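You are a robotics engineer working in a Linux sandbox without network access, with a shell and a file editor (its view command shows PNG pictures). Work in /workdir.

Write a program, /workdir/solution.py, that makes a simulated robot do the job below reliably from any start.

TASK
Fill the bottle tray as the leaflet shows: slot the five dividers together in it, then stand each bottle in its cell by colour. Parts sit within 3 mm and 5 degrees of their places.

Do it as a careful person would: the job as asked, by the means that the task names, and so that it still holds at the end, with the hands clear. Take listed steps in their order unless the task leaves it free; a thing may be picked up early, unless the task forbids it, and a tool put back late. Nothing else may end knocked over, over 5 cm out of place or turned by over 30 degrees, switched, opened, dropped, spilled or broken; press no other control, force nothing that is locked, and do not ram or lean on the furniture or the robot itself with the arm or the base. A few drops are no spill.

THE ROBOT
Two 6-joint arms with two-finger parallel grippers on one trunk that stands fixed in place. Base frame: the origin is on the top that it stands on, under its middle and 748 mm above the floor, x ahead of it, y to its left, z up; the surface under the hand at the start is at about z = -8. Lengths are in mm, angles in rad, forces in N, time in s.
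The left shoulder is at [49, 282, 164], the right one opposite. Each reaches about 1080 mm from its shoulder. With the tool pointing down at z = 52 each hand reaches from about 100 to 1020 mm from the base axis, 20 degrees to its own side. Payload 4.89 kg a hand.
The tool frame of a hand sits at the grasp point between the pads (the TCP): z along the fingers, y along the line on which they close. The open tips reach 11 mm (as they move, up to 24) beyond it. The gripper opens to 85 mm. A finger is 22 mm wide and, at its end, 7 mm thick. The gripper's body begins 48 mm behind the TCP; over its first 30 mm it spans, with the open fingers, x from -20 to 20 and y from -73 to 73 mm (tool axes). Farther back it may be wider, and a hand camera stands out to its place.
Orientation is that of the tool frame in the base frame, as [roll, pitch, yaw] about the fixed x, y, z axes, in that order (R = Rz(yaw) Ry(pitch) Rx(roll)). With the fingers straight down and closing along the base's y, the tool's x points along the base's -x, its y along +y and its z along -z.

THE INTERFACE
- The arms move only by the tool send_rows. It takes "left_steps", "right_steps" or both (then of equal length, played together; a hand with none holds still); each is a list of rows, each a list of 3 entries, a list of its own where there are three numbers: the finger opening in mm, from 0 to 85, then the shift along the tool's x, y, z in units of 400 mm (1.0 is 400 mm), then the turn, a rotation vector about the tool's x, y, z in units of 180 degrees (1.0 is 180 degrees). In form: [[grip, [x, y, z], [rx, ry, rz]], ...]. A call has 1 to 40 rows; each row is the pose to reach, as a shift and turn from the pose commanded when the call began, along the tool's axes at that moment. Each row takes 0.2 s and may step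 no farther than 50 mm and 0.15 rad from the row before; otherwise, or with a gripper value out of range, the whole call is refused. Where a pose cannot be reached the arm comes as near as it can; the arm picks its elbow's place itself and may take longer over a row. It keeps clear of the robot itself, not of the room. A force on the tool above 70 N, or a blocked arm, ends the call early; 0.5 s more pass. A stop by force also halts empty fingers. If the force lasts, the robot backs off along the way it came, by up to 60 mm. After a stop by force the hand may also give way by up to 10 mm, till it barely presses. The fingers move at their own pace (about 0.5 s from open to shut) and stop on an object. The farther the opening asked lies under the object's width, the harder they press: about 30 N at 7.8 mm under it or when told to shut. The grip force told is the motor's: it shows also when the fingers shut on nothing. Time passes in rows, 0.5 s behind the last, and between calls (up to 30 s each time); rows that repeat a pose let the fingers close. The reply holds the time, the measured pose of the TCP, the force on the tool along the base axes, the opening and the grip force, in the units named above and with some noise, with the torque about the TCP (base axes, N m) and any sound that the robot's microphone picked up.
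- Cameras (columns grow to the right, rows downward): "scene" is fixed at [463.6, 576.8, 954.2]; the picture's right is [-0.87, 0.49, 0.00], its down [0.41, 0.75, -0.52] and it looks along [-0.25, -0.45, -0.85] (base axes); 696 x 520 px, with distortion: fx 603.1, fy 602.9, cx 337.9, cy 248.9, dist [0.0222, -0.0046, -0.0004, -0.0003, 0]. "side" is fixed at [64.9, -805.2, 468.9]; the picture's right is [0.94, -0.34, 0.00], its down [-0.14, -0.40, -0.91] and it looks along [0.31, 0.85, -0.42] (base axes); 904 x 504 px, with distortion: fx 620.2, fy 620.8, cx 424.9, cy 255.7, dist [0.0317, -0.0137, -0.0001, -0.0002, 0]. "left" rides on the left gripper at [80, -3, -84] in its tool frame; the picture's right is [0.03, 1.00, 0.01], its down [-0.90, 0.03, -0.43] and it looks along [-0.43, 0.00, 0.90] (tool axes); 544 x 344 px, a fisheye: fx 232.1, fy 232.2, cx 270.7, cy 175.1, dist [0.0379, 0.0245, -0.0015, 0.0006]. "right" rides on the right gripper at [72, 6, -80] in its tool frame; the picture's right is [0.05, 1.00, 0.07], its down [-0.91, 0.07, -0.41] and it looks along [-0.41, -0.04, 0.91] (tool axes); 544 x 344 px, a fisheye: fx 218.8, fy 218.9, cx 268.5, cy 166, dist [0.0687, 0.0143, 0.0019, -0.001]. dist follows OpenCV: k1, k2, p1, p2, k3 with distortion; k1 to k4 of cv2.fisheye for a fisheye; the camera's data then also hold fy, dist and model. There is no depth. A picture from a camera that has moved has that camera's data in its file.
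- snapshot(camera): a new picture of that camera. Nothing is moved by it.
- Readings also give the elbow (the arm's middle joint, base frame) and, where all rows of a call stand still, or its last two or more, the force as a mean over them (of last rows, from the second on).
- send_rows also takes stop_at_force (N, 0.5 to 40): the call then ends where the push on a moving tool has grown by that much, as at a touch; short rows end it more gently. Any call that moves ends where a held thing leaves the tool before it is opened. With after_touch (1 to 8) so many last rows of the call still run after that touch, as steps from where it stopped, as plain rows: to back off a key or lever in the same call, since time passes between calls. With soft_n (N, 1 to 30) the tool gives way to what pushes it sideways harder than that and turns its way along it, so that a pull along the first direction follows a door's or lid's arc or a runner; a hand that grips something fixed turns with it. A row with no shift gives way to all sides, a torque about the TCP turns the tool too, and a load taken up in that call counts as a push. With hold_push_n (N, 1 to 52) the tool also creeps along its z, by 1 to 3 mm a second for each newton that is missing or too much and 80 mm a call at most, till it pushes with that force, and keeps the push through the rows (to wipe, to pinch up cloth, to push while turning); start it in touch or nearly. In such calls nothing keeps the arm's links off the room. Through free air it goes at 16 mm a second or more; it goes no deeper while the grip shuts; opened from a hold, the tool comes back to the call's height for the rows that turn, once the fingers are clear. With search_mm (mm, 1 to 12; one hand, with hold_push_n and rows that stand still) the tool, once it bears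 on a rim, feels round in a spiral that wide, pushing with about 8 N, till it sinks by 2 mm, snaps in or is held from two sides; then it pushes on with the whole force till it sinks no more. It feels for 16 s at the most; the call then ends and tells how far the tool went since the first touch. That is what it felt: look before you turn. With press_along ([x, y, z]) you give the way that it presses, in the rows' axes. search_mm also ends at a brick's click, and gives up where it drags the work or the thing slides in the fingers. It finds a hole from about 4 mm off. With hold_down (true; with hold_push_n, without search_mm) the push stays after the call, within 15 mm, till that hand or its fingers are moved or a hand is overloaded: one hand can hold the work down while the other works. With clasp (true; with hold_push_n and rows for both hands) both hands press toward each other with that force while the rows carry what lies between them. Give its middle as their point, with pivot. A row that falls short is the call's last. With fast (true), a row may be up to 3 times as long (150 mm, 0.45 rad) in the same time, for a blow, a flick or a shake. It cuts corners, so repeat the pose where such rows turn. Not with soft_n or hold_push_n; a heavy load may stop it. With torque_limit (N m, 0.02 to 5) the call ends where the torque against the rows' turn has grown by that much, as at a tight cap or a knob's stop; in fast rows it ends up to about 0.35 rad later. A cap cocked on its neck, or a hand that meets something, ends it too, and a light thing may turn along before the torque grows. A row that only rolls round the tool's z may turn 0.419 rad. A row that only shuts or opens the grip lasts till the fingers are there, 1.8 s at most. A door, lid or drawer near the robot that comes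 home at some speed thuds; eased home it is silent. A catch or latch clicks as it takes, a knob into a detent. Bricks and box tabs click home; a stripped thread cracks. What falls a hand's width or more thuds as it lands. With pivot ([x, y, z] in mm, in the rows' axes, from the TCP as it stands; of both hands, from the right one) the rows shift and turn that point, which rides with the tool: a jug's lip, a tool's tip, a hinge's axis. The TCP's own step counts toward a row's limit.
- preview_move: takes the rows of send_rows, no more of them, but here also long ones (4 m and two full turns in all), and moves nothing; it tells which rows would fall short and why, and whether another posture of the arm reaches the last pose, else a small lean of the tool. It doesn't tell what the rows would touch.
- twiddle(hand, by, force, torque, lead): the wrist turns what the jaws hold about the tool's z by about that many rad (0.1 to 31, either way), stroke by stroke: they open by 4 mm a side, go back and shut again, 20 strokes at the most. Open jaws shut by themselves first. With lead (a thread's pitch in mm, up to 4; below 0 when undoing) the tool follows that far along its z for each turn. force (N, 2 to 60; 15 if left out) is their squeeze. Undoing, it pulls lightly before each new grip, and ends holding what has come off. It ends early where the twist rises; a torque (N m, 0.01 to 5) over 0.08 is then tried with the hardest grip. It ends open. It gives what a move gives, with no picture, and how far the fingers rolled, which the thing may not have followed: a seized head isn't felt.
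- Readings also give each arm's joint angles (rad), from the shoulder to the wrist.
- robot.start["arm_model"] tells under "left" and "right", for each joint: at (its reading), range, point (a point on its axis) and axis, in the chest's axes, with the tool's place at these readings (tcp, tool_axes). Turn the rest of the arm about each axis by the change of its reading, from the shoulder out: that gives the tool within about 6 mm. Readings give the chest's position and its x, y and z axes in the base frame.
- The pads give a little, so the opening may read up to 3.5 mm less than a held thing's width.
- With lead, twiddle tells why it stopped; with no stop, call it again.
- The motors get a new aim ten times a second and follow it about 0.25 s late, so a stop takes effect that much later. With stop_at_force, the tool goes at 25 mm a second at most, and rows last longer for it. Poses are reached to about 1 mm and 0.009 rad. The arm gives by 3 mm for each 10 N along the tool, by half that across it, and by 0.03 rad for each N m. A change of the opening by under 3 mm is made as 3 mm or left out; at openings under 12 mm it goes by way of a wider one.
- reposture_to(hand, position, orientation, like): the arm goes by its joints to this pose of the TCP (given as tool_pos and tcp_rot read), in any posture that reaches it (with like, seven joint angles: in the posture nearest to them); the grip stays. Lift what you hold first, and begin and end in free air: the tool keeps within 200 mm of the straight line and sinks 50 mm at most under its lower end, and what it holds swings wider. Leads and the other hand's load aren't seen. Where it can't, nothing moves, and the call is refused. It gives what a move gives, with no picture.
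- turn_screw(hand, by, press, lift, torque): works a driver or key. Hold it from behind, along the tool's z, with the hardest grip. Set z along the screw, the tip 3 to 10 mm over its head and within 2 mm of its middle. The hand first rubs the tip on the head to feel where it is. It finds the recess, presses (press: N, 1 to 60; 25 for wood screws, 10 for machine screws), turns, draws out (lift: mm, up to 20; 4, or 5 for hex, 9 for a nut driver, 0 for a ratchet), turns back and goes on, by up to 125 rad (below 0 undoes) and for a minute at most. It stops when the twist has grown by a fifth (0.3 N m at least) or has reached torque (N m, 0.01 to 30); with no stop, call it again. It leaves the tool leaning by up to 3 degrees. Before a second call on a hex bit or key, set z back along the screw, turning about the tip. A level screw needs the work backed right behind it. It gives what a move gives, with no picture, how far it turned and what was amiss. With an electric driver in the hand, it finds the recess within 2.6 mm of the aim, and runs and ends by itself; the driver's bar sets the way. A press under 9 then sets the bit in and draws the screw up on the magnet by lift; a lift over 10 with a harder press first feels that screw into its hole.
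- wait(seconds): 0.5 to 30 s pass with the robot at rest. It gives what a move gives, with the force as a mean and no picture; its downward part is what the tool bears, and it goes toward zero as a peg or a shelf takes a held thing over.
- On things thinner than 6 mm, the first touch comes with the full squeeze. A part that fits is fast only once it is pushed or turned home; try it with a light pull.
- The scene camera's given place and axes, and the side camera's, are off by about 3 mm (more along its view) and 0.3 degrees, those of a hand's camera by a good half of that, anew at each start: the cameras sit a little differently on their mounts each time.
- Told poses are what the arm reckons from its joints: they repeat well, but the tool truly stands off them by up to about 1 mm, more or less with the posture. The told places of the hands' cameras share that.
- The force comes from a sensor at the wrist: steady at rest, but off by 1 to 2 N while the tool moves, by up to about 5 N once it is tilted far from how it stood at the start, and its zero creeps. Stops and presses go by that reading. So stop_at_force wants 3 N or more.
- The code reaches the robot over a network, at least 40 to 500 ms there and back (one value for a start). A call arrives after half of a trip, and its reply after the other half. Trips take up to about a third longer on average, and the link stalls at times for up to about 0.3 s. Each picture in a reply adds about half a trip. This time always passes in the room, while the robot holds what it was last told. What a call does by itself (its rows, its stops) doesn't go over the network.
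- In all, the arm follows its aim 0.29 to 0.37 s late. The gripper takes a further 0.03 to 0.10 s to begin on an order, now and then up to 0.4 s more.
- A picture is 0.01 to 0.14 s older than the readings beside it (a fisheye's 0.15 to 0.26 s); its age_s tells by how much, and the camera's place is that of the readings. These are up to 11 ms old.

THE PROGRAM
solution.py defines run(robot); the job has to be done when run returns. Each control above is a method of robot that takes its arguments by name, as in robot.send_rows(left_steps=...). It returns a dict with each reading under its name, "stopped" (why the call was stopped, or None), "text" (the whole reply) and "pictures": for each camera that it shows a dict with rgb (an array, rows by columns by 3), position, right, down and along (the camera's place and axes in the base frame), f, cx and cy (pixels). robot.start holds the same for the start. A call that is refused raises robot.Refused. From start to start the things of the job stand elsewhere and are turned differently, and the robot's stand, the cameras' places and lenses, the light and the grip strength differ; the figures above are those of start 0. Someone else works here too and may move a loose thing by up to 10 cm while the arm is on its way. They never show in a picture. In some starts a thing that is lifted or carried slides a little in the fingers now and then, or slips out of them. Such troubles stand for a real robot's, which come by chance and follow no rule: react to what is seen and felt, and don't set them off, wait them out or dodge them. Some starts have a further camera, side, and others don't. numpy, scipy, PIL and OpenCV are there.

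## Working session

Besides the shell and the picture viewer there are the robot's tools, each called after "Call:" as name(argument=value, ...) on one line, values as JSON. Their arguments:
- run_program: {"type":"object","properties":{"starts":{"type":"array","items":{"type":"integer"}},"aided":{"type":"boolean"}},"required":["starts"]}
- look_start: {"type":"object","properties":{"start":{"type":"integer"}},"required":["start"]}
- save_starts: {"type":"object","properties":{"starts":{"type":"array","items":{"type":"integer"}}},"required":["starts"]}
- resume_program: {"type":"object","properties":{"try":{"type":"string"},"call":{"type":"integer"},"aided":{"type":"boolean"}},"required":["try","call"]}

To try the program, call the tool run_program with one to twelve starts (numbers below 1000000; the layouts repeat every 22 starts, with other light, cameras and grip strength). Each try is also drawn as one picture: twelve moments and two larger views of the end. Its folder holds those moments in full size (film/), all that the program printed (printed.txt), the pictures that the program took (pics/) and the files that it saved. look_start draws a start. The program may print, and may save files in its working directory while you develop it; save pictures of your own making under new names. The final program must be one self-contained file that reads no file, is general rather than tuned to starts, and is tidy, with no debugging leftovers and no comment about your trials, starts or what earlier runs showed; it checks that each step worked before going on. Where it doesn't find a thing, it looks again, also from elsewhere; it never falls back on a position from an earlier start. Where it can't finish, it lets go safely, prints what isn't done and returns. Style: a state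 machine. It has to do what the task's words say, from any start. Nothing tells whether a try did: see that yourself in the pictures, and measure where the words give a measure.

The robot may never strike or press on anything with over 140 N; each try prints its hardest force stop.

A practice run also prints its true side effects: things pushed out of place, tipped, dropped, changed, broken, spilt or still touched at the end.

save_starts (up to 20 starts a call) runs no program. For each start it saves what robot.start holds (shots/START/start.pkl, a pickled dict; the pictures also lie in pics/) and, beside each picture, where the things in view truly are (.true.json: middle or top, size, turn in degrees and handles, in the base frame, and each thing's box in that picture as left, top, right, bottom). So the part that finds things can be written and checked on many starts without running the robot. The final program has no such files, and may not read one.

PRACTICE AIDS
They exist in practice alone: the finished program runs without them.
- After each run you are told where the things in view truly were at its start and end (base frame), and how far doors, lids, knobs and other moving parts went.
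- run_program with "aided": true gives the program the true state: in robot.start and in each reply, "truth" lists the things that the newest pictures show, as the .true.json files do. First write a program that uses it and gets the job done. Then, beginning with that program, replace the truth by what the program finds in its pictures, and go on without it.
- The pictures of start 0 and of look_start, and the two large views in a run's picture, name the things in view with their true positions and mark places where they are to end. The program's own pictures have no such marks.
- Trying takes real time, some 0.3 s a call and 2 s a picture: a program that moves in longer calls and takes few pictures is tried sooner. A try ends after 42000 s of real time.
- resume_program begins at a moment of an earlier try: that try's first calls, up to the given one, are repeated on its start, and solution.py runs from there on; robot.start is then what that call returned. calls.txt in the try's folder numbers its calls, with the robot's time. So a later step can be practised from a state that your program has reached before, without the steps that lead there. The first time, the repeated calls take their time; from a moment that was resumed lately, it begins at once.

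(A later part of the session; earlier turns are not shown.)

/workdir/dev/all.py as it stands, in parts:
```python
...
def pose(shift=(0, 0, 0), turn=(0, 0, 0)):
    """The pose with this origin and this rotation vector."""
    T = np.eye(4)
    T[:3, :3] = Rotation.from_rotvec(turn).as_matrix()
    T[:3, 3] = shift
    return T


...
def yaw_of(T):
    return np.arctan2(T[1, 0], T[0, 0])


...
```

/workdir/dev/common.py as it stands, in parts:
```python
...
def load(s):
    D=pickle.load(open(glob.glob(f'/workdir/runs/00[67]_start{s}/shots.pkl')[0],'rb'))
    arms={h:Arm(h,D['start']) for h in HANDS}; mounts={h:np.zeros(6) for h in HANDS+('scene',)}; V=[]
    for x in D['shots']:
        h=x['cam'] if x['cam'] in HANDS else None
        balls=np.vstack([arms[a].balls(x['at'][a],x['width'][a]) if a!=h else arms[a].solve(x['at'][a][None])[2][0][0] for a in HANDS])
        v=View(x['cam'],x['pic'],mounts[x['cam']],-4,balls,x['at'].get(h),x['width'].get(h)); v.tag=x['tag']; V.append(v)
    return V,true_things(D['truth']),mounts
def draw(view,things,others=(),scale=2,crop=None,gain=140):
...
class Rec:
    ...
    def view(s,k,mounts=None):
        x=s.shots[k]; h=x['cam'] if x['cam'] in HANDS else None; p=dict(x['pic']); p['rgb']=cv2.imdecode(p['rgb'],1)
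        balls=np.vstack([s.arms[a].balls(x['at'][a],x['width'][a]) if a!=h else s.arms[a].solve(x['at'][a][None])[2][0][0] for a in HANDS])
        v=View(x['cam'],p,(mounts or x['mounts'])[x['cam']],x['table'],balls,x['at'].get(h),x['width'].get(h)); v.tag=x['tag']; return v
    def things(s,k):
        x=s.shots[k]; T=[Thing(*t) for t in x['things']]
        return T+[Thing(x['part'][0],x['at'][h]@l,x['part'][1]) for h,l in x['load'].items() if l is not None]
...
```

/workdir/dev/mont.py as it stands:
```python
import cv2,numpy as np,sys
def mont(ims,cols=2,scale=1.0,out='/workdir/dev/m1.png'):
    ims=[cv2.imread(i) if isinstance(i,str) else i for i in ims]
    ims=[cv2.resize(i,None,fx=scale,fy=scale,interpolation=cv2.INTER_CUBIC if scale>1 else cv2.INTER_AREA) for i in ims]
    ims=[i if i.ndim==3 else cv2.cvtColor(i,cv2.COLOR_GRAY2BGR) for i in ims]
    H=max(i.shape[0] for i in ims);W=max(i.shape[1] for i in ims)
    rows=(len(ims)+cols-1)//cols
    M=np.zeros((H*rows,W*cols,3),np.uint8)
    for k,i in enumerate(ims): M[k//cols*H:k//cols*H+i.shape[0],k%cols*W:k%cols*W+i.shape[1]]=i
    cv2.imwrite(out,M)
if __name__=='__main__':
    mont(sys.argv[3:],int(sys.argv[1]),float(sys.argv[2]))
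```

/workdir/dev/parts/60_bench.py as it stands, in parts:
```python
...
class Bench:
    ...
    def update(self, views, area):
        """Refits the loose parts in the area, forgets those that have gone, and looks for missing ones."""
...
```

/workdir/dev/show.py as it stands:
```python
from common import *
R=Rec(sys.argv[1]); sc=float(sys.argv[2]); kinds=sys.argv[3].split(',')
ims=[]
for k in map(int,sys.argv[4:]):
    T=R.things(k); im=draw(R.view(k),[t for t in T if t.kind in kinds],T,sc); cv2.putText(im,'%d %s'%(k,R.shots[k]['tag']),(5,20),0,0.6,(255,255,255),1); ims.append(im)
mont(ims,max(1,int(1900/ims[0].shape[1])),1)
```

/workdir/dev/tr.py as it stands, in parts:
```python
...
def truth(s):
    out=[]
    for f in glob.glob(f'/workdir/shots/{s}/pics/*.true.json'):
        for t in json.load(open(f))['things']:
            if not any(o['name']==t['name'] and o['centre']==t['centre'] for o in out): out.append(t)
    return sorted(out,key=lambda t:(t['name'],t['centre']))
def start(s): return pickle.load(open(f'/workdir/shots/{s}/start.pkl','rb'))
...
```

```bash
cd /workdir/dev; python show.py 010_start5 1.7 short 38 39 44 45 2>&1 | tail -3; cut -c1-200 ../runs/010_start0/log.txt | grep -v "release\|carry\|grasp\|insert"
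```

```text
   30   0 survey    58.2s table -8.8 tray err[-0.3 -0.  -0.8] tilt 0.0/0 0.95/3070 0.95/3070 0.97/3072 missing [] leaflet True []
   62  10 calibrate 20.1s table -8.2 tray err[-0.4  0.  -0.2] tilt 0.0/0 0.97/3948 missing [] leaflet True []
   62  13 choose     0.1s long divider at [261.5 391.3  26.2] by right grip 0 cost 20.0 
   74  13 approach   7.8s err[-0.1  0.1 -0.8] tilt 0.0/0 0.87/182 d[-0.3 -1.2  0.   0.  -0.  -0.3]
   93  14 align      5.7s err[-0.2 -0.1 -0.9] tilt 0.4/0 0.67/330 d[-0.  -0.3 -0.2 -0.1  0.3 -0.1] | tray err[-0.6  0.  -0.2]  0.99/741 0.99/741
   98  17 align      7.0s err[-0.3 -0.7 -1.1] tilt 0.4/0 0.73/311 d[ 0.6  0.4 -0.1  0.  -0.   0. ] | tray err[-0.4 -0.3 -0.2]  0.98/659 0.98/659
      stop right [341.3  88.2  51. ] F [0.  0.4 1. ] w 3.9 stopped in row 23 (right hand): the forc [] short 5.9
  108  20 check      0.8s  | tray err[ 0.2  0.1 -0.2]  1.00/291 off [-0.3 -0.3] 1.00/183 true err[ 0.2  0.1 -0.2] tilt 0.0/0
  108  21 choose     0.1s short divider at [227.1 454.1  34.2] by left grip 6 cost 10.2 
  117  21 approach   6.4s err[-1.2 -0.5 -0.8] tilt 0.0/0 0.80/89 d[-0.5 -0.3  0.  -0.  -0.  -0.9]
  144  22 align      4.4s err[-0.4 -0.5 -1.5] tilt 0.3/0 0.92/218 d[ 0.6  0.3  0.1 -0.1 -0.4  0.1] | tray err[ 0.6 -0.1 -0.2]  0.90/946 0.91/946
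  149  25 align      5.7s err[ 1.2 -0.1 -0.9] tilt 0.4/0 0.83/216 d[-1.2 -0.3  0.6 -0.1 -0.1  0.2] | tray err[ 0.8  0.5 -0.2]  0.87/898 0.87/897
      stop left [303.2 154.5  65.5] F [-0.4 -1.   0.7] w 3.9 stopped in row 25 (left hand): the force [] short 6.3
  159  28 check      0.7s  | tray err[ 0.1  0.8 -0.2]  0.86/326 off [-0.9 -0.3] 0.94/70 true err[ 1.1  0.5 -0.2] tilt 0.0/0
  159  29 choose     0.1s short divider at [246.5 422.1  34.2] by right grip 0 cost 16.7 
  159  29 approach   0.1s 
  162  29 recover    1.2s 
  181  29 search    15.0s table -8.2 tray err[-0.2  0.6 -0.2] tilt 0.0/0 0.98/918 missing [] leaflet True []
  181  35 choose     0.1s short divider at [246.5 422.1  34.2] by left grip 16 cost 20.2 
  187  35 approach   3.9s err[ 0.7  0.1 -0.8] tilt 0.0/0 1.00/55 d[ 2.1  1.   0.   0.  -0.  -0.2]
  204  36 align      6.4s err[ 0.4  0.2 -0.1] tilt 1.1/0 1.00/104 d[ 0.4 -0.2  0.2 -0.4  0.6 -0.3] | tray err[ 0.9 -0.  -0.2]  0.96/484 0.96/490
  209  39 align      7.6s err[ 0.3  0.5 -0.4] tilt 0.9/1 0.98/104 d[ 0.   0.2 -0.  -0.3  0.3 -0.2] | tray err[ 1.1 -0.3 -0.2]  0.91/474 0.91/474
      stop left [327.2 108.7  62.6] F [ 1.3 -0.8  2.2] w 3.9 stopped in row 25 (left hand): the force [] short 6.3
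  219  42 check      1.0s  | tray err[ 1.7 -0.8 -0.2]  0.98/118 off [-1.5  1.8] 0.88/64 true err[ 1.9 -0.3 -0.2] tilt 0.0/1
  219  43 choose     0.0s short divider at [286.6 359.7  34.2] by left grip 0 cost 4.4 
  226  43 approach   4.9s err[-3.8 -2.1 -0.8] tilt 0.0/0 0.85/86 d[-3.1  3.3  0.  -0.   0.   1.1]
  243  44 align      5.3s err[-0.3  0.  -0.8] tilt 1.5/0 0.84/181 d[ 3.7  0.4  1.4  0.4 -1.1 -0.2] | tray err[-1.5  1.  -0.2]  0.85/724 0.80/742
  247  47 align      6.2s err[-0.2  0.7 -0.9] tilt 0.2/1 0.83/180 d[ 0.   0.1 -0.1 -0.1 -0.1 -0.2] | tray err[-1.9  1.1 -0.2]  0.75/715 0.79/713
      stop left [362.   67.7 101.2] F [-0.3 -0.4 -0.4] w 3.9 stopped in row 14 (left hand): the force [] short 41.9
  258  50 ease      10.7s 
      stop left [361.2  68.1  66.8] F [-0.5 -0.4  1.5] w 3.9 stopped in row 11 (left hand): the force [] short 8.0
  266  50 check      0.9s  | tray err[-2.3  1.1 -0.2]  0.74/263 off [ 2.7 -1.4] 0.81/74 true err[-2.4  1.6 -2.2] tilt 0.0/2
  266  51 choose     0.0s short divider at [305.4 332.2  34.2] by left grip 0 cost 2.9 
  273  51 approach   5.0s err[ 0.8  0.5 -0.8] tilt 0.0/0 0.94/87 d[ 1.9  0.4  0.  -0.   0.  -0. ]
  290  52 align      5.2s err[ 0.9  0.2 -0.5] tilt 0.2/0 0.88/183 d[-0.3 -0.   1.4 -0.  -0.   0.1] | tray err[ 0.7 -0.3 -0.2]  0.70/691 0.70/727
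  295  55 align      7.5s err[-1.3 -0.6  0.4] tilt 1.1/0 0.89/192 d[ 1.8  0.1  1.2 -0.1 -0.9  0.2] | tray err[-0.2  2.5 -0.2]  0.70/698 0.75/669
      stop left [336.4  15.7 102.5] F [-0.6 -0.4 -0.2] w 3.9 stopped in row 13 (left hand): the force [] short 44.5
  306  58 ease      14.3s 
      stop left [336.4  16.2  65.8] F [-0.6 -0.1  0.8] w 3.9 stopped in row 12 (left hand): the force [] short 8.7
  313  58 check      0.9s  | tray err[ 0.7 -0.7 -0.2]  0.65/268 off [-1.6  0.8] 0.89/74 true err[ 1.3 -0.2 -1.2] tilt 0.0/1
  313  59 choose     0.1s green bottle at [ 188.3 -356.4   43.2] by right grip 11 cost 11.3 
  321  59 approach   4.0s err[ 0.9 -0.3 -0.8] tilt 0.0/0 0.58/38 d[ 1.7  1.1  0.  -0.  -0.  -0. ]
  343  60 align      5.0s err[ 0.2  0.4 -0.6] tilt 0.3/0 0.84/89 d[ 0.5  0.2  1.4  0.   0.5 -0. ] | tray err[-0.1  0.2 -0.2]  0.99/590 0.99/594
  347  63 align      6.0s err[ 0.4  1.3 -0.3] tilt 0.9/1 0.76/91 d[-0.3 -0.3 -0.5  0.   1.  -0. ] | tray err[-0.5  0.4 -0.2]  0.99/532 0.99/530
      stop right [365.3 104.  102.1] F [ 0.3 -0.5  1.1] w 23.8 stopped in row 29 (right hand): the forc [] short 6.9
  358  66 check      0.8s  | tray err[-0.6  0.2 -0.2]  1.00/188 off [ 0.9 -2.4] 1.00/30 true err[ 1.9  2.1 -0.2] tilt 0.0/0
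  358  67 choose     0.0s red bottle at [ 322.1 -358.    43.2] by right grip 0 cost 0.1 
  364  67 approach   3.4s err[ 1.  -0.5 -0.8] tilt 0.0/0 0.82/72 d[ 0.9  0.5 -0.  -0.  -0.   0. ]
  386  68 align      5.6s err[ 1.3  1.6 -4. ] tilt 0.9/0 0.80/120 d[-1.4  0.4 -2.3  0.1 -0.8  0. ] | tray err[-0.3 -0.1 -0.2]  0.99/372 1.00/373
  391  71 align      6.6s err[ 0.9  2.2 -3.6] tilt 0.2/1 0.84/119 d[-0.2 -0.3 -0.2 -0.1 -0.1  0. ] | tray err[-0.7 -0.2 -0.2]  0.99/342 1.00/341
  402  74 check      0.8s  | tray err[-0.7 -0.2 -0.2]  0.99/161 off [ 0.9 -2.3] 0.86/50 true err[ 1.2  1.7 -0.2] tilt 0.0/0
  402  75 choose     0.0s yellow bottle at [230.5 -97.8  43.2] by right grip 0 cost 0.1 
  406  75 approach   2.6s err[ 0.8  0.1 -0.8] tilt 0.0/0 0.79/72 d[ 1.2 -0.1 -0.   0.  -0.   0. ]
  422  76 align      5.1s err[ 1.3  2.2 -3.4] tilt 0.7/0 0.78/117 d[-1.7  0.2 -2.6  0.  -0.8  0. ] | tray err[-0.4 -0.3 -0.2]  0.97/380 0.97/380
  427  79 align      6.2s err[ 0.3  1.8 -3.1] tilt 0.5/1 0.85/113 d[ 0.1 -0.4  0.2 -0.1 -0.   0. ] | tray err[-0.8 -0.2 -0.2]  0.97/358 0.97/357
      stop right [354.4 141.1 104.6] F [-0.8  0.7  1.3] w 23.0 stopped in row 29 (right hand): the forc [] short 3.2
  438  82 check      0.8s  | tray err[-0.7 -0.3 -0.2]  0.99/183 off [ 1.7 -1. ] 0.78/49 true err[-0.   1.6 -0.2] tilt 0.0/0
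  438  83 choose     0.0s white bottle at [ 392.7 -225.6   43.2] by right grip 0 cost 0.1 
  442  83 approach   2.3s err[-0.5 -0.3 -0.8] tilt 0.0/0 0.90/70 d[-1.2 -1.7  0.  -0.   0.   0. ]
  458  84 align      4.5s err[ 0.6 -0.2  0.1] tilt 0.4/0 0.87/105 d[-0.3  0.2  1.6  0.2 -0.1 -0. ] | tray err[-0.5 -0.1 -0.2]  0.99/380 0.99/379
  462  87 align      5.6s err[-0.6 -0.2 -0.5] tilt 0.3/0 0.83/107 d[ 0.3  0.  -0.5  0.1 -0.5 -0. ] | tray err[-0.9 -0.2 -0.2]  1.00/371 1.00/370
      stop right [384.9   2.2 103.8] F [-0.3  0.4  0.7] w 23.8 stopped in row 29 (right hand): the forc [] short 6.2
  474  90 check      0.7s  | tray err[-0.8 -0.  -0.2]  1.00/191 off [-0.1  0.9] 0.61/62 true err[-1.7 -0.1 -0.2] tilt 0.0/0
  474  91 choose     0.0s blue bottle at [ 365.8 -155.1   43.2] by right grip 0 cost 0.1 
  476  91 approach   1.8s err[ 0.1  0.6 -0.8] tilt 0.0/0 0.76/72 d[ 0.3 -0.3 -0.   0.  -0.  -0. ]
  493  92 align      4.8s err[ 1.7  2.8 -5. ] tilt 0.8/0 0.63/124 d[-2.9  0.2 -3.6  0.1 -0.5  0. ] | tray err[-0.5 -0.3 -0.2]  0.96/363 0.96/361
  497  95 align      6.1s err[ 1.3  2.5 -4. ] tilt 0.3/0 0.65/117 d[ 0.2 -0.2  0.4 -0.1  0.1  0. ] | tray err[-0.4 -0.2 -0.2]  1.00/346 1.00/347
  509  98 check      0.8s  | tray err[-0.6 -0.1 -0.2]  0.99/171 off [ 0.9 -2.5] 0.84/50 true err[ 1.7  1.8 -0.2] tilt 0.0/0
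  509  99 choose     0.0s red bottle at [ 186.8 -133.9   43.2] by right grip 0 cost 0.0 
  512  99 approach   2.6s err[ 0.4  1.  -0.8] tilt 0.0/0 0.81/72 d[-0.4  0.8 -0.   0.  -0.   0. ]
  529 100 align      5.3s err[ 0.8  2.3 -2.9] tilt 0.9/0 0.76/118 d[-2.1  0.2 -1.6 -0.  -0.9 -0. ] | tray err[-0.3  0.  -0.2]  0.97/315 0.96/315
  533 103 align      6.2s err[ 1.1  2.4 -4.1] tilt 0.1/1 0.77/119 d[-0.1 -0.4 -0.7 -0.2 -0.3  0. ] | tray err[-0.9 -0.2 -0.2]  0.96/290 0.97/289
      stop right [296.2 178.  104.3] F [0.  0.5 0.9] w 24.2 stopped in row 29 (right hand): the forc [] short 3.4
  544 106 check      0.8s  | tray err[-0.1 -0.3 -0.2]  0.98/123 off [ 0.7 -1. ] 0.94/54 true err[ 0.7  1.7 -0.2] tilt 0.0/0
  544 107 choose     0.0s green bottle at [113.9  33.8  43.2] by left grip 0 cost 0.1 
  554 107 approach   5.6s err[-0.1 -1.7 -0.8] tilt 0.0/0 0.74/76 d[ 2.  -5.5 -0.  -0.   0.  -0. ]
  571 108 align      5.1s err[ 2.  -1.8 -0.9] tilt 1.6/1 0.57/145 d[-0.5  0.2  0.7  0.1  1.7 -0. ] | tray err[ 0.6 -0.2 -0.2]  0.95/584 0.95/579
  574 111 align      4.3s err[ 1.1 -2.1  1.7] tilt 1.9/2 0.62/124 d[2.8 0.4 2.6 0.1 1.8 0. ] | tray err[ 0.6 -1.1 -0.2]  0.93/552 0.91/550
  578 114 align      6.1s err[ 0.8 -1.6  1.9] tilt 0.7/4 0.59/120 d[ 0.6 -0.   0.7 -0.   0.6 -0. ] | tray err[ 0.6 -1.2 -0.2]  0.91/544 0.92/534
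      stop left [321.9  82.5 104.3] F [ 0.1 -0.6  1.3] w 23.8 stopped in row 28 (left hand): the force [] short 10.1
  589 117 check      0.8s  | tray err[ 0.4  0.2 -0.2]  0.91/152 off [-0.4 -2.1] 0.79/52 true err[ 2.9 -1.7 -0.2] tilt 0.0/0
  589 118 choose     0.0s yellow bottle at [339.2 -92.8  43.2] by right grip 0 cost 0.1 
  593 118 approach   3.0s err[ 0.4  0.6 -0.8] tilt 0.0/0 0.79/72 d[ 0.2 -0.6 -0.   0.  -0.   0. ]
  614 119 align      5.5s err[ 1.   2.3 -3.6] tilt 0.9/0 0.80/119 d[-2.2  0.  -2.3  0.  -1.2  0. ] | tray err[ 0.3  0.1 -0.2]  0.95/417 0.96/419
  618 122 align      7.0s err[ 1.5  1.8 -3.2] tilt 0.3/1 0.84/119 d[ 0.3 -0.  -0.1  0.  -0.1  0. ] | tray err[ 0.  -0.4 -0.2]  0.94/416 0.95/419
      stop right [306.  130.7 104.6] F [-0.3  0.1  1.2] w 23.0 stopped in row 29 (right hand): the forc [] short 3.6
  629 125 check      0.7s  | tray err[ 0.1 -0.4 -0.2]  0.97/146 off [-0.  -1.6] 0.85/55 true err[ 1.7  0.6 -0.2] tilt 0.0/0
  629 126 choose     0.0s blue bottle at [ 518.9 -181.6   43.2] by right grip 0 cost 0.1 
  633 126 approach   2.3s err[ 0.2 -0.1 -0.8] tilt 0.0/0 0.76/70 d[-3.7 -0.5 -0.  -0.  -0.  -0. ]
  650 127 align      4.7s err[ 0.5  1.7 -2.5] tilt 0.2/0 0.75/121 d[-1.8  0.2 -1.3  0.  -0.1 -0. ] | tray err[ 0.2 -0.1 -0.2]  0.95/417 0.93/425
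  654 130 align      5.6s err[ 1.2  1.8 -3.4] tilt 0.6/0 0.71/120 d[-0.3 -0.  -0.8  0.  -0.4  0. ] | tray err[-0.4 -0.2 -0.2]  0.93/431 0.97/427
      stop right [326.2  37.9 103.9] F [-0.1 -1.   1.1] w 23.8 stopped in row 29 (right hand): the forc [] short 3.1
  666 133 check      0.7s  | tray err[-0.2 -0.3 -0.2]  0.99/137 off [ 0.7 -0.7] 0.91/54 true err[ 0.3  1.8 -0.2] tilt 0.0/0
  666 134 choose     0.0s white bottle at [477.8 -31.4  43.2] by right grip 0 cost 0.1 
  668 134 approach   1.9s err[ 0.5 -0.  -0.8] tilt 0.0/0 0.77/70 d[-1.2 -0.6  0.   0.  -0.   0. ]
  684 135 align      4.2s err[ 0.1  0.6 -0.3] tilt 0.5/0 0.90/117 d[ 0.8 -0.2  0.9 -0.  -0.4  0. ] | tray err[ 0.4  0.1 -0.2]  0.97/410 0.96/422
  689 138 align      5.3s err[-0.3  0.9 -1.6] tilt 0.2/0 0.90/117 d[-0.5 -0.  -1.4  0.2 -0.3  0. ] | tray err[-0.  -0.4 -0.2]  0.95/432 0.97/425
      stop right [337.1  -7.6 104.5] F [-0.2  0.   1.2] w 24.2 stopped in row 29 (right hand): the forc [] short 5.7
  700 141 check      0.7s  | tray err[-0.1 -0.3 -0.2]  0.95/120 off [-0.6 -0.6] 0.86/63 true err[ 1.3 -0.2 -0.2] tilt 0.0/0
  700 142 choose     0.0s 
  703 142 finish     1.1s 
```

View /workdir/dev/m1.png

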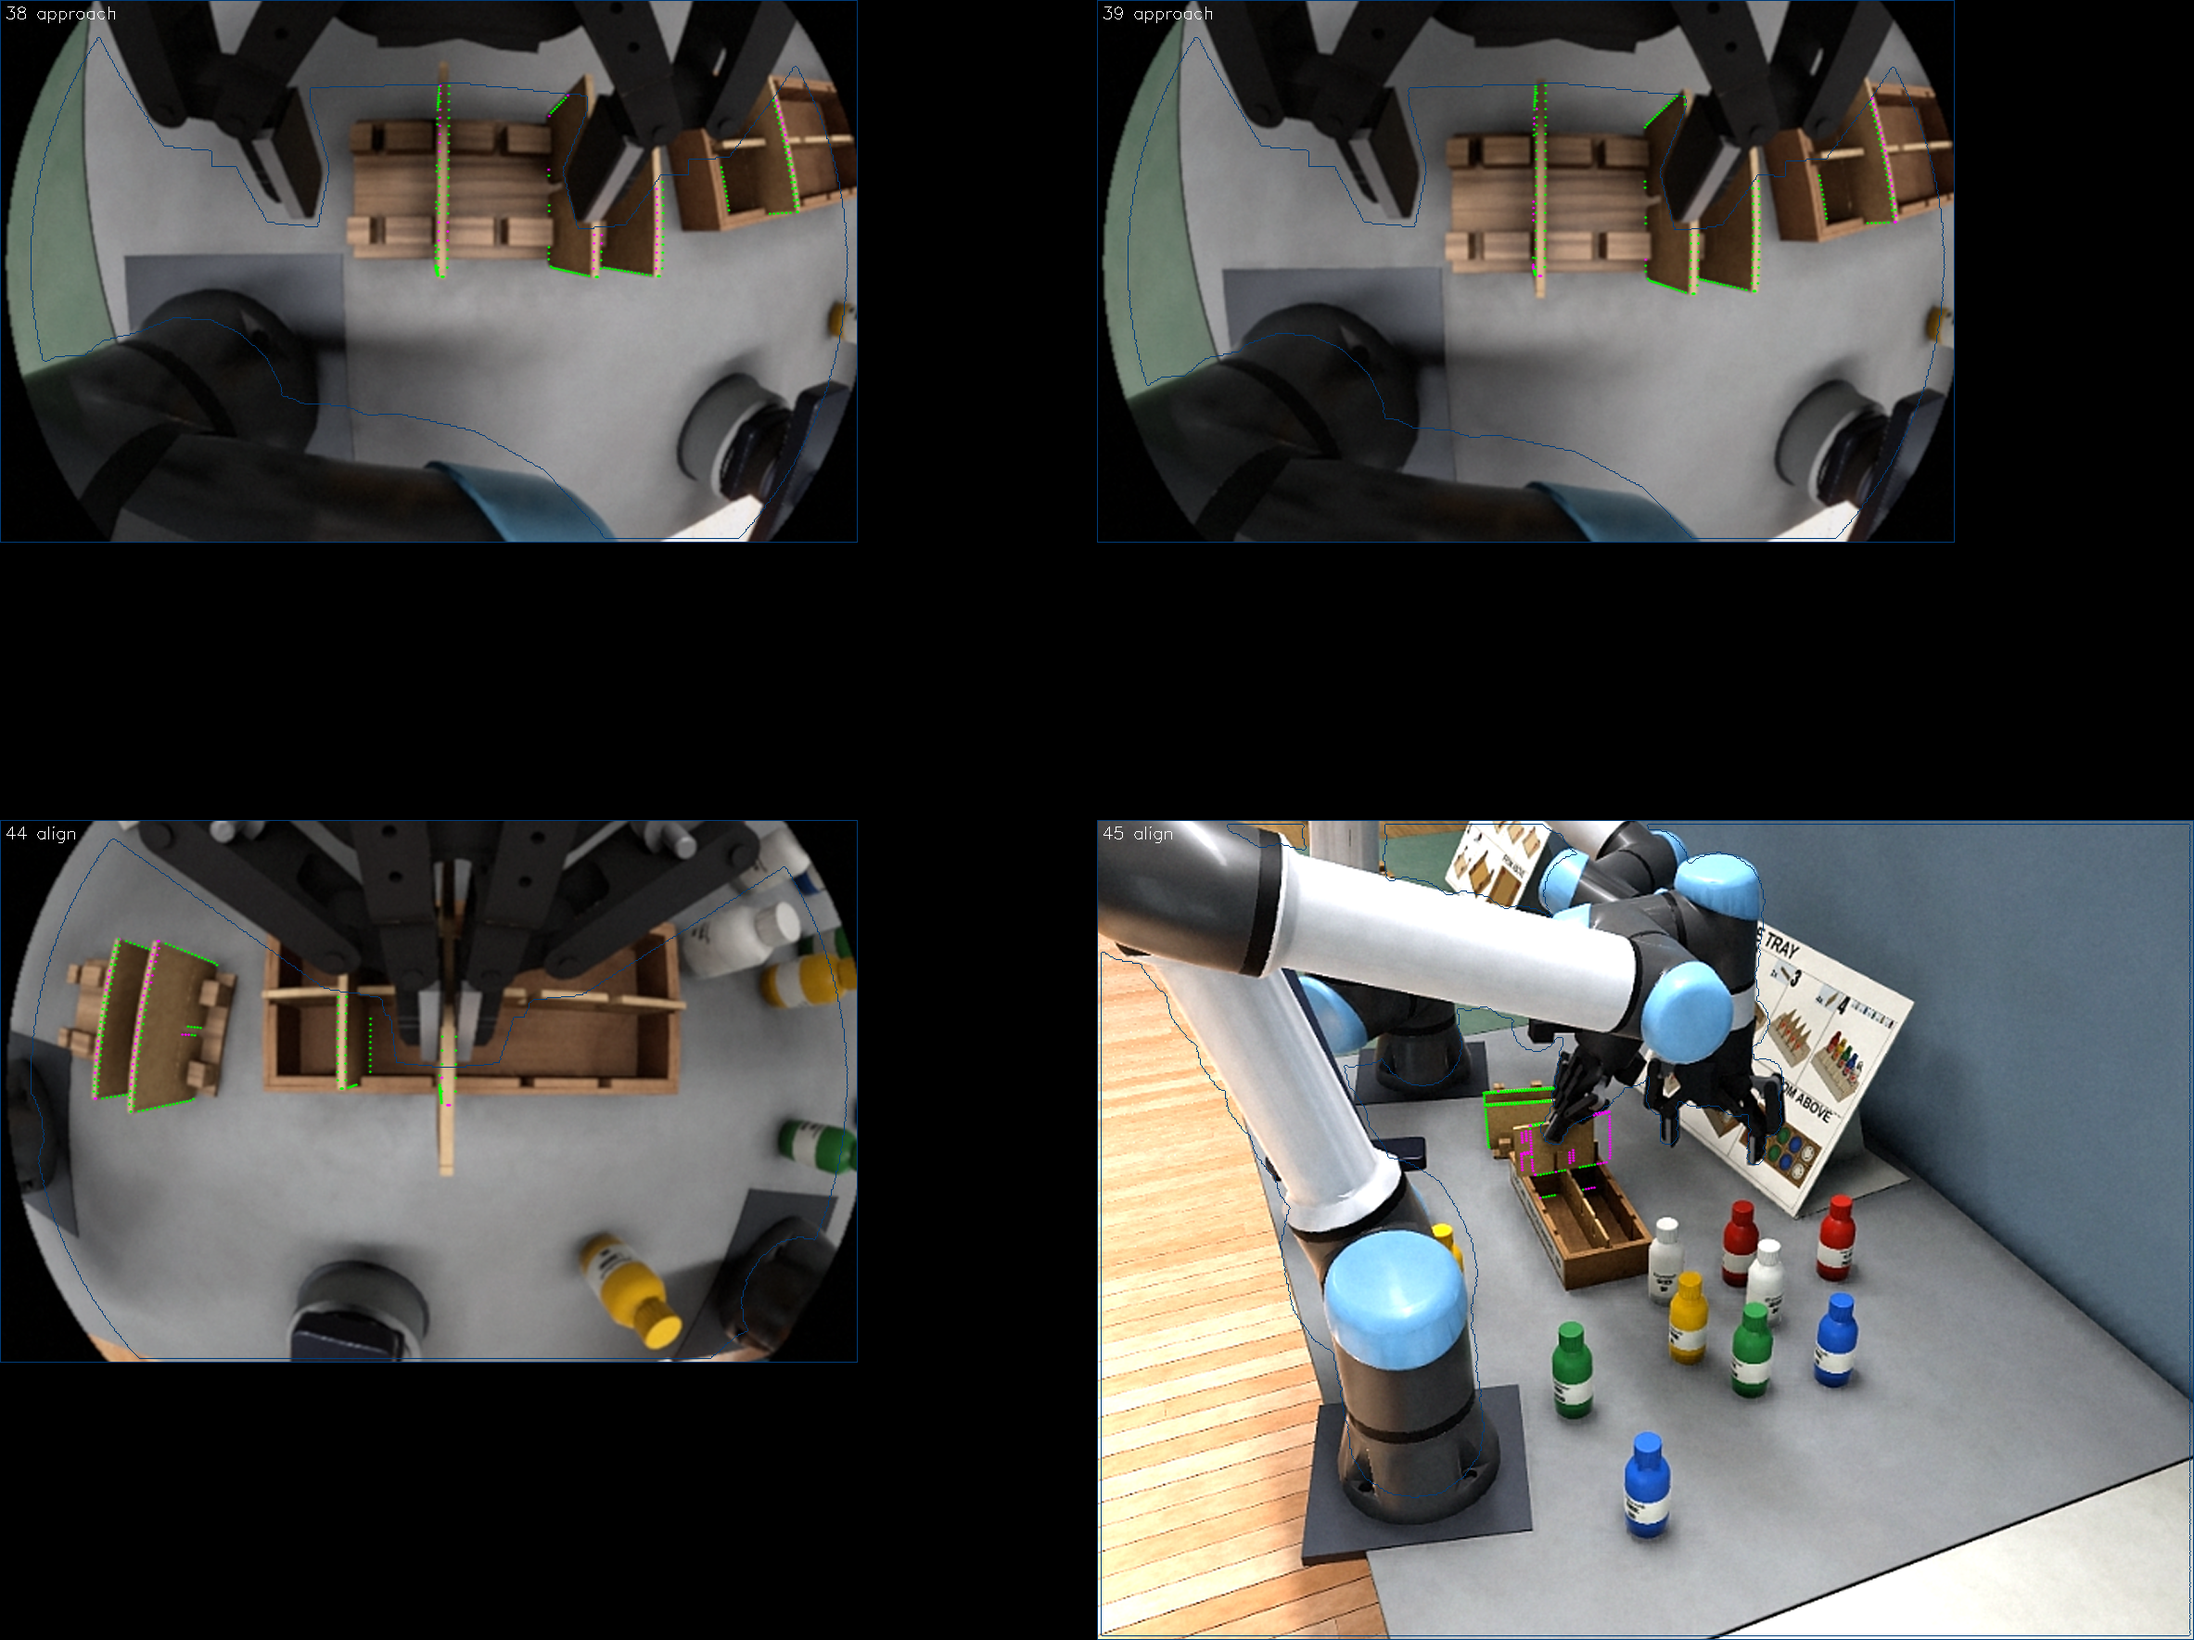

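```bash
cd /workdir/dev; cat > show2.py <<'EOF'
from common import *
# draw held part at its TRUE pose
R=Rec(sys.argv[1]); sc=float(sys.argv[2])
ims=[]
for k in map(int,sys.argv[3:]):
    T=R.things(k); part=T[-1]
    tr=[t for j in range(k-2,k+3) for t in (R.shots[j]['truth'] or []) if np.allclose(R.shots[j]['at']['left'],R.shots[k]['at']['left'],atol=.3) and np.allclose(R.shots[j]['at']['right'],R.shots[k]['at']['right'],atol=.3)]
    t=min(tr,key=lambda t:np.linalg.norm(part.middle-t['centre'])); print(k,R.shots[k]['cam'],t['name'],t['centre'],part.middle)
    part.at=pose(np.array(t['centre'])-Z*part.size[2]/2,Z*yaw_of(part.at))
    im=draw(R.view(k),[part],T,sc,crop=(600,600)); ims.append(cv2.copyMakeBorder(im,0,600-im.shape[0],0,600-im.shape[1],0))
mont(ims,3,1)
EOF
python show2.py 010_start0 4.5 71 72 73 95 96 88
```

```text
71 right floor polish bottle [346.0, 188.0, 132.0] [347.1  189.88 128.62]
72 scene floor polish bottle [346.0, 188.0, 132.0] [347.1  189.88 128.62]Traceback (most recent call last):
  File "/workdir/dev/show2.py", line 10, in <module>
    im=draw(R.view(k),[part],T,sc,crop=(600,600)); ims.append(cv2.copyMakeBorder(im,0,600-im.shape[0],0,600-im.shape[1],0))
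                                                              ~~~~~~~~~~~~~~~~~~^^^^^^^^^^^^^^^^^^^^^^^^^^^^^^^^^^^^^^^^^^
cv2.error: OpenCV(4.12.0) /io/opencv/modules/core/src/copy.cpp:1160: error: (-215:Assertion failed) top >= 0 && bottom >= 0 && left >= 0 && right >= 0 && _src.dims() <= 2 in function 'copyMakeBorder'
```

View /workdir/dev/m1.png

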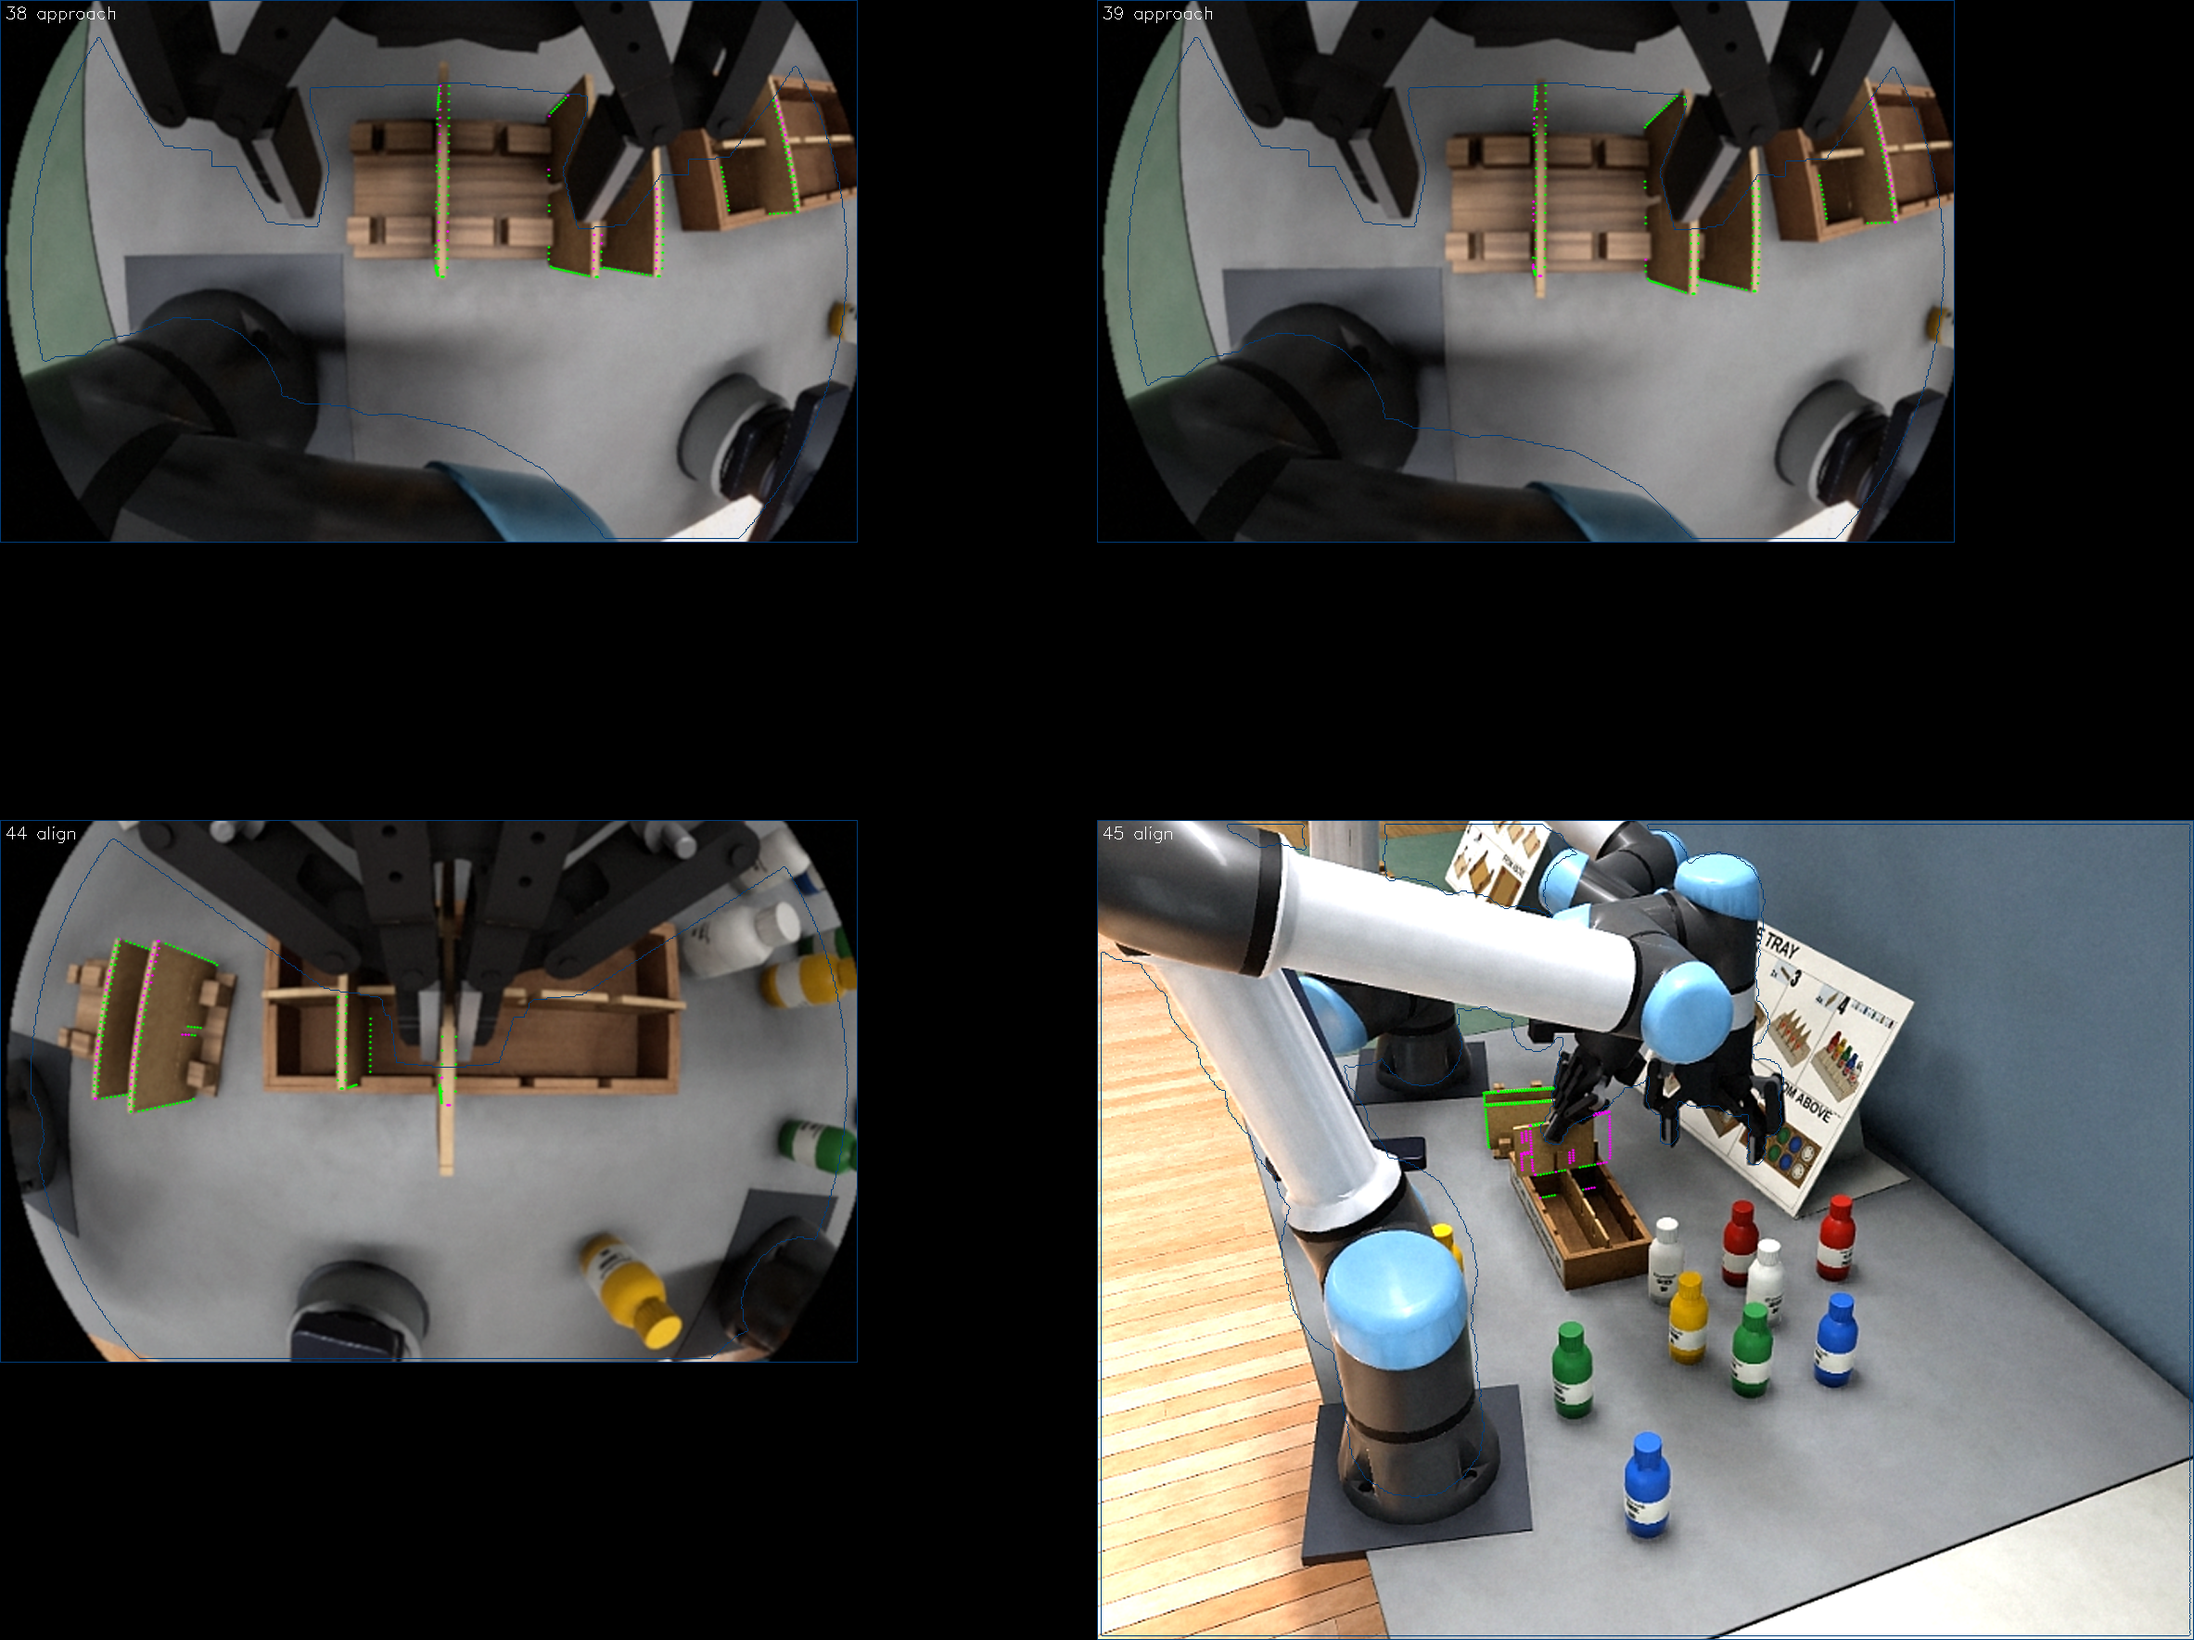

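```bash
cd /workdir/dev; sed -i 's/ims.append(cv2.copyMakeBorder(im,0/im=im[:600,:600]; ims.append(cv2.copyMakeBorder(im,0/' show2.py; python show2.py 010_start0 4.5 71 73 95 87 ; python - <<'EOF'
from common import *
for s in range(6):
    R=Rec('010_start%d'%s); print(s,''.join(x['cam'][0] if x['cam']!='side' else 'S' for x in R.shots if x['tag']=='align'))
EOF
```

```text
71 right floor polish bottle [346.0, 188.0, 132.0] [347.1  189.88 128.62]
73 side floor polish bottle [346.0, 188.0, 132.0] [347.1  189.88 128.62]
95 right rinse aid bottle [373.0, 46.0, 132.0] [374.6   48.43 127.54]
87 right silver dip bottle [384.0, 2.0, 128.0] [383.89   2.3  128.01]
0 rsSrsSlsSlsSlsSlsSlsSlsSlsSlsSrsSrsSrsSrsSrsSrsSrsSrsSrsSrsSrsSrsSlsSlsSlsSrsSrsSrsSrsSrsSrsS
1 lsSlsSlsSlsSlsSlsSlsSlsSlsSlsSrsSrsSrsSrsSrsSrsSrsSrsSrsSrsSrsSrsSrsSrsSrsSrsSrsSrsSrsSrsS
2 lsSlsSlsSlsSlsSlsSlsSlsSlsSlsSrsSrsSrsSrsSrsSrsSrsSrsSrsSrsSrsSrsSrsSrsSrsSrsSrsSrsSlsSlsS
3 lsSlsS
4 lsSlsSlsSlsSlsSlsSlsSlsSlsSlsSrsSrsSrsSrsSrsSrsSrsSrsSrsSrsSrsSrsSlsSlsSrsSrsSrsSrsSlsSlsS
5 lsSlsSlsSlsSlsSlsSlsSlsS
```

```bash
cd /workdir; diff <(sed -n '/def watch/,/return False/p' runs/010_start0/solution.py) <(sed -n '/def watch/,/return False/p' solution.py) && echo same; ls shots | tr '\n' ' '; ls shots/3 shots/3/pics; ls dev; python -c "
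import json
for t in json.load(open('shots/3/pics/000_scene.true.json'))[:30] if isinstance(json.load(open('shots/3/pics/000_scene.true.json')),list) else json.load(open('shots/3/pics/000_scene.true.json')).items(): print(str(t)[:260])
"; cat dev/tr.py | head -20
```

```text
same
0 1 10 11 12 13 14 15 16 17 18 2 20 21 22 23 3 31 4 41 5 53 6 63 7 8 9 shots/3:
pics
start.pkl

shots/3/pics:
000_left.json
000_left.png
000_left.true.json
000_right.json
000_right.png
000_right.true.json
000_scene.json
000_scene.png
000_scene.true.json
000_side.json
000_side.png
000_side.true.json
all.py
build.sh
cam0.py
collect.py
common.py
debug.py
ed.py
lib0.py
m1.png
m2.png
mont.py
parts
show.py
show2.py
t_col.py
t_dim.py
t_dim2.py
t_find.py
t_ik.py
t_leaf.py
t_rack.py
t_show.py
t_tray.py
t_z.py
tr.py
('time_s', 0.0)
('things', [{'name': 'bottle tray', 'centre': [261.0, 9.0, 15.0], 'size': [254.0, 110.0, 46.0], 'yaw': -153.0, 'tilt': 0, 'foot_top_z': [-8.0, 38.0], 'box': [145, 156, 337, 289]}, {'name': 'long divider', 'centre': [254.0, 258.0, 27.0], 'size': [244.0, 4.0, 54
import json,glob,pickle,numpy as np
def truth(s):
    out=[]
    for f in glob.glob(f'/workdir/shots/{s}/pics/*.true.json'):
        for t in json.load(open(f))['things']:
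            if not any(o['name']==t['name'] and o['centre']==t['centre'] for o in out): out.append(t)
    return sorted(out,key=lambda t:(t['name'],t['centre']))
def start(s): return pickle.load(open(f'/workdir/shots/{s}/start.pkl','rb'))
if __name__=='__main__':
  for s in range(19):
    d=start(s)
    print('==',s,d['left_tool_pos'],d['right_tool_pos'],d['left_tcp_rot'],d['right_tcp_rot'],d['chest position'])
    for c,p in d['pictures'].items(): print('   ',c,p['position'],p['along'],p['f'],p['rgb'].shape,p['model'])
    T=truth(s)
    for t in T:
        if 'bottle tray'==t['name'] or 'bottle' not in t['name']: print('   ',t['name'],t['centre'],t['size'],t['yaw'],t['foot_top_z'])
    print('   ',[(t['name'][:2],int(t['centre'][0]),int(t['centre'][1])) for t in T if t['name'].endswith('bottle')], set(tuple(t['size']) for t in T if t['name'].endswith('bottle')))
```

```bash
cd /workdir/dev; python - <<'EOF'
from tr import *
import collections
names=collections.Counter()
for s in list(range(19))+[41,20,21]:
    T=truth(s); d=start(s)
    c=collections.Counter('bottle' if t['name'].endswith(' bottle') else t['name'] for t in T); names.update(c.keys())
    g=lambda n:[(int(t['centre'][0]),int(t['centre'][1]),int(t['yaw'])) for t in T if t['name']==n]
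    print(s,'side' in d['pictures'],'b',c['bottle'],'s',c['short divider'],'tray',g('bottle tray'),'long',g('long divider'),[(t['name'],int(t['centre'][0]),int(t['centre'][1]),t['yaw']) for t in T if 'bottle' not in t['name'] and 'divider' not in t['name']])
print(names)
EOF
```

```text
0 True b 10 s 4 tray [(342, 88, -79)] long [(262, 390, 32)] []
1 True b 10 s 4 tray [(231, 122, -46)] long [(300, 412, -26)] []
2 True b 10 s 4 tray [(290, 118, 21)] long [(431, 359, -31)] []
3 True b 10 s 4 tray [(261, 9, -153)] long [(254, 258, 44)] []
4 True b 10 s 4 tray [(280, 155, 154)] long [(313, 385, -22)] []
5 True b 10 s 4 tray [(253, -36, -79)] long [(194, 224, -1)] []
6 True b 10 s 4 tray [(299, 44, -87)] long [(283, 299, -35)] []
7 True b 10 s 4 tray [(280, -126, 12)] long [(374, 190, 10)] []
8 True b 10 s 4 tray [(226, 80, 176)] long [(329, 308, -18)] []
9 True b 10 s 4 tray [(298, 1070, 45)] long [(320, 1359, 1)] []
10 True b 10 s 4 tray [(266, 131, -95)] long [(294, 427, -24)] []
11 True b 10 s 4 tray [(256, 18, 8)] long [(225, 244, 43)] []
12 True b 9 s 4 tray [(256, 85, -93)] long [(301, 351, -15)] [('leaflet', 639, 122, -94.0)]
13 True b 10 s 4 tray [(343, 4, 92)] long [(327, 344, 8)] []
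14 True b 10 s 4 tray [(219, 51, 169)] long [(371, 375, -7)] []
15 True b 10 s 4 tray [(294, 60, -105)] long [(348, 299, 2)] []
16 True b 10 s 4 tray [(231, 153, -7)] long [(301, 353, 21)] []
17 True b 10 s 4 tray [(322, 47, -69)] long [(414, 309, -36)] []
18 True b 10 s 4 tray [(312, 59, -86)] long [(247, 313, 43)] []
41 True b 10 s 4 tray [(207, 91, -87)] long [(240, 369, 33)] []
20 True b 10 s 4 tray [(337, -18, -89)] long [(306, 262, 12)] []
21 True b 10 s 4 tray [(309, 5, -63)] long [(273, 285, -7)] []
Counter({'bottle tray': 22, 'bottle': 22, 'long divider': 22, 'short divider': 22, 'leaflet': 1})
```

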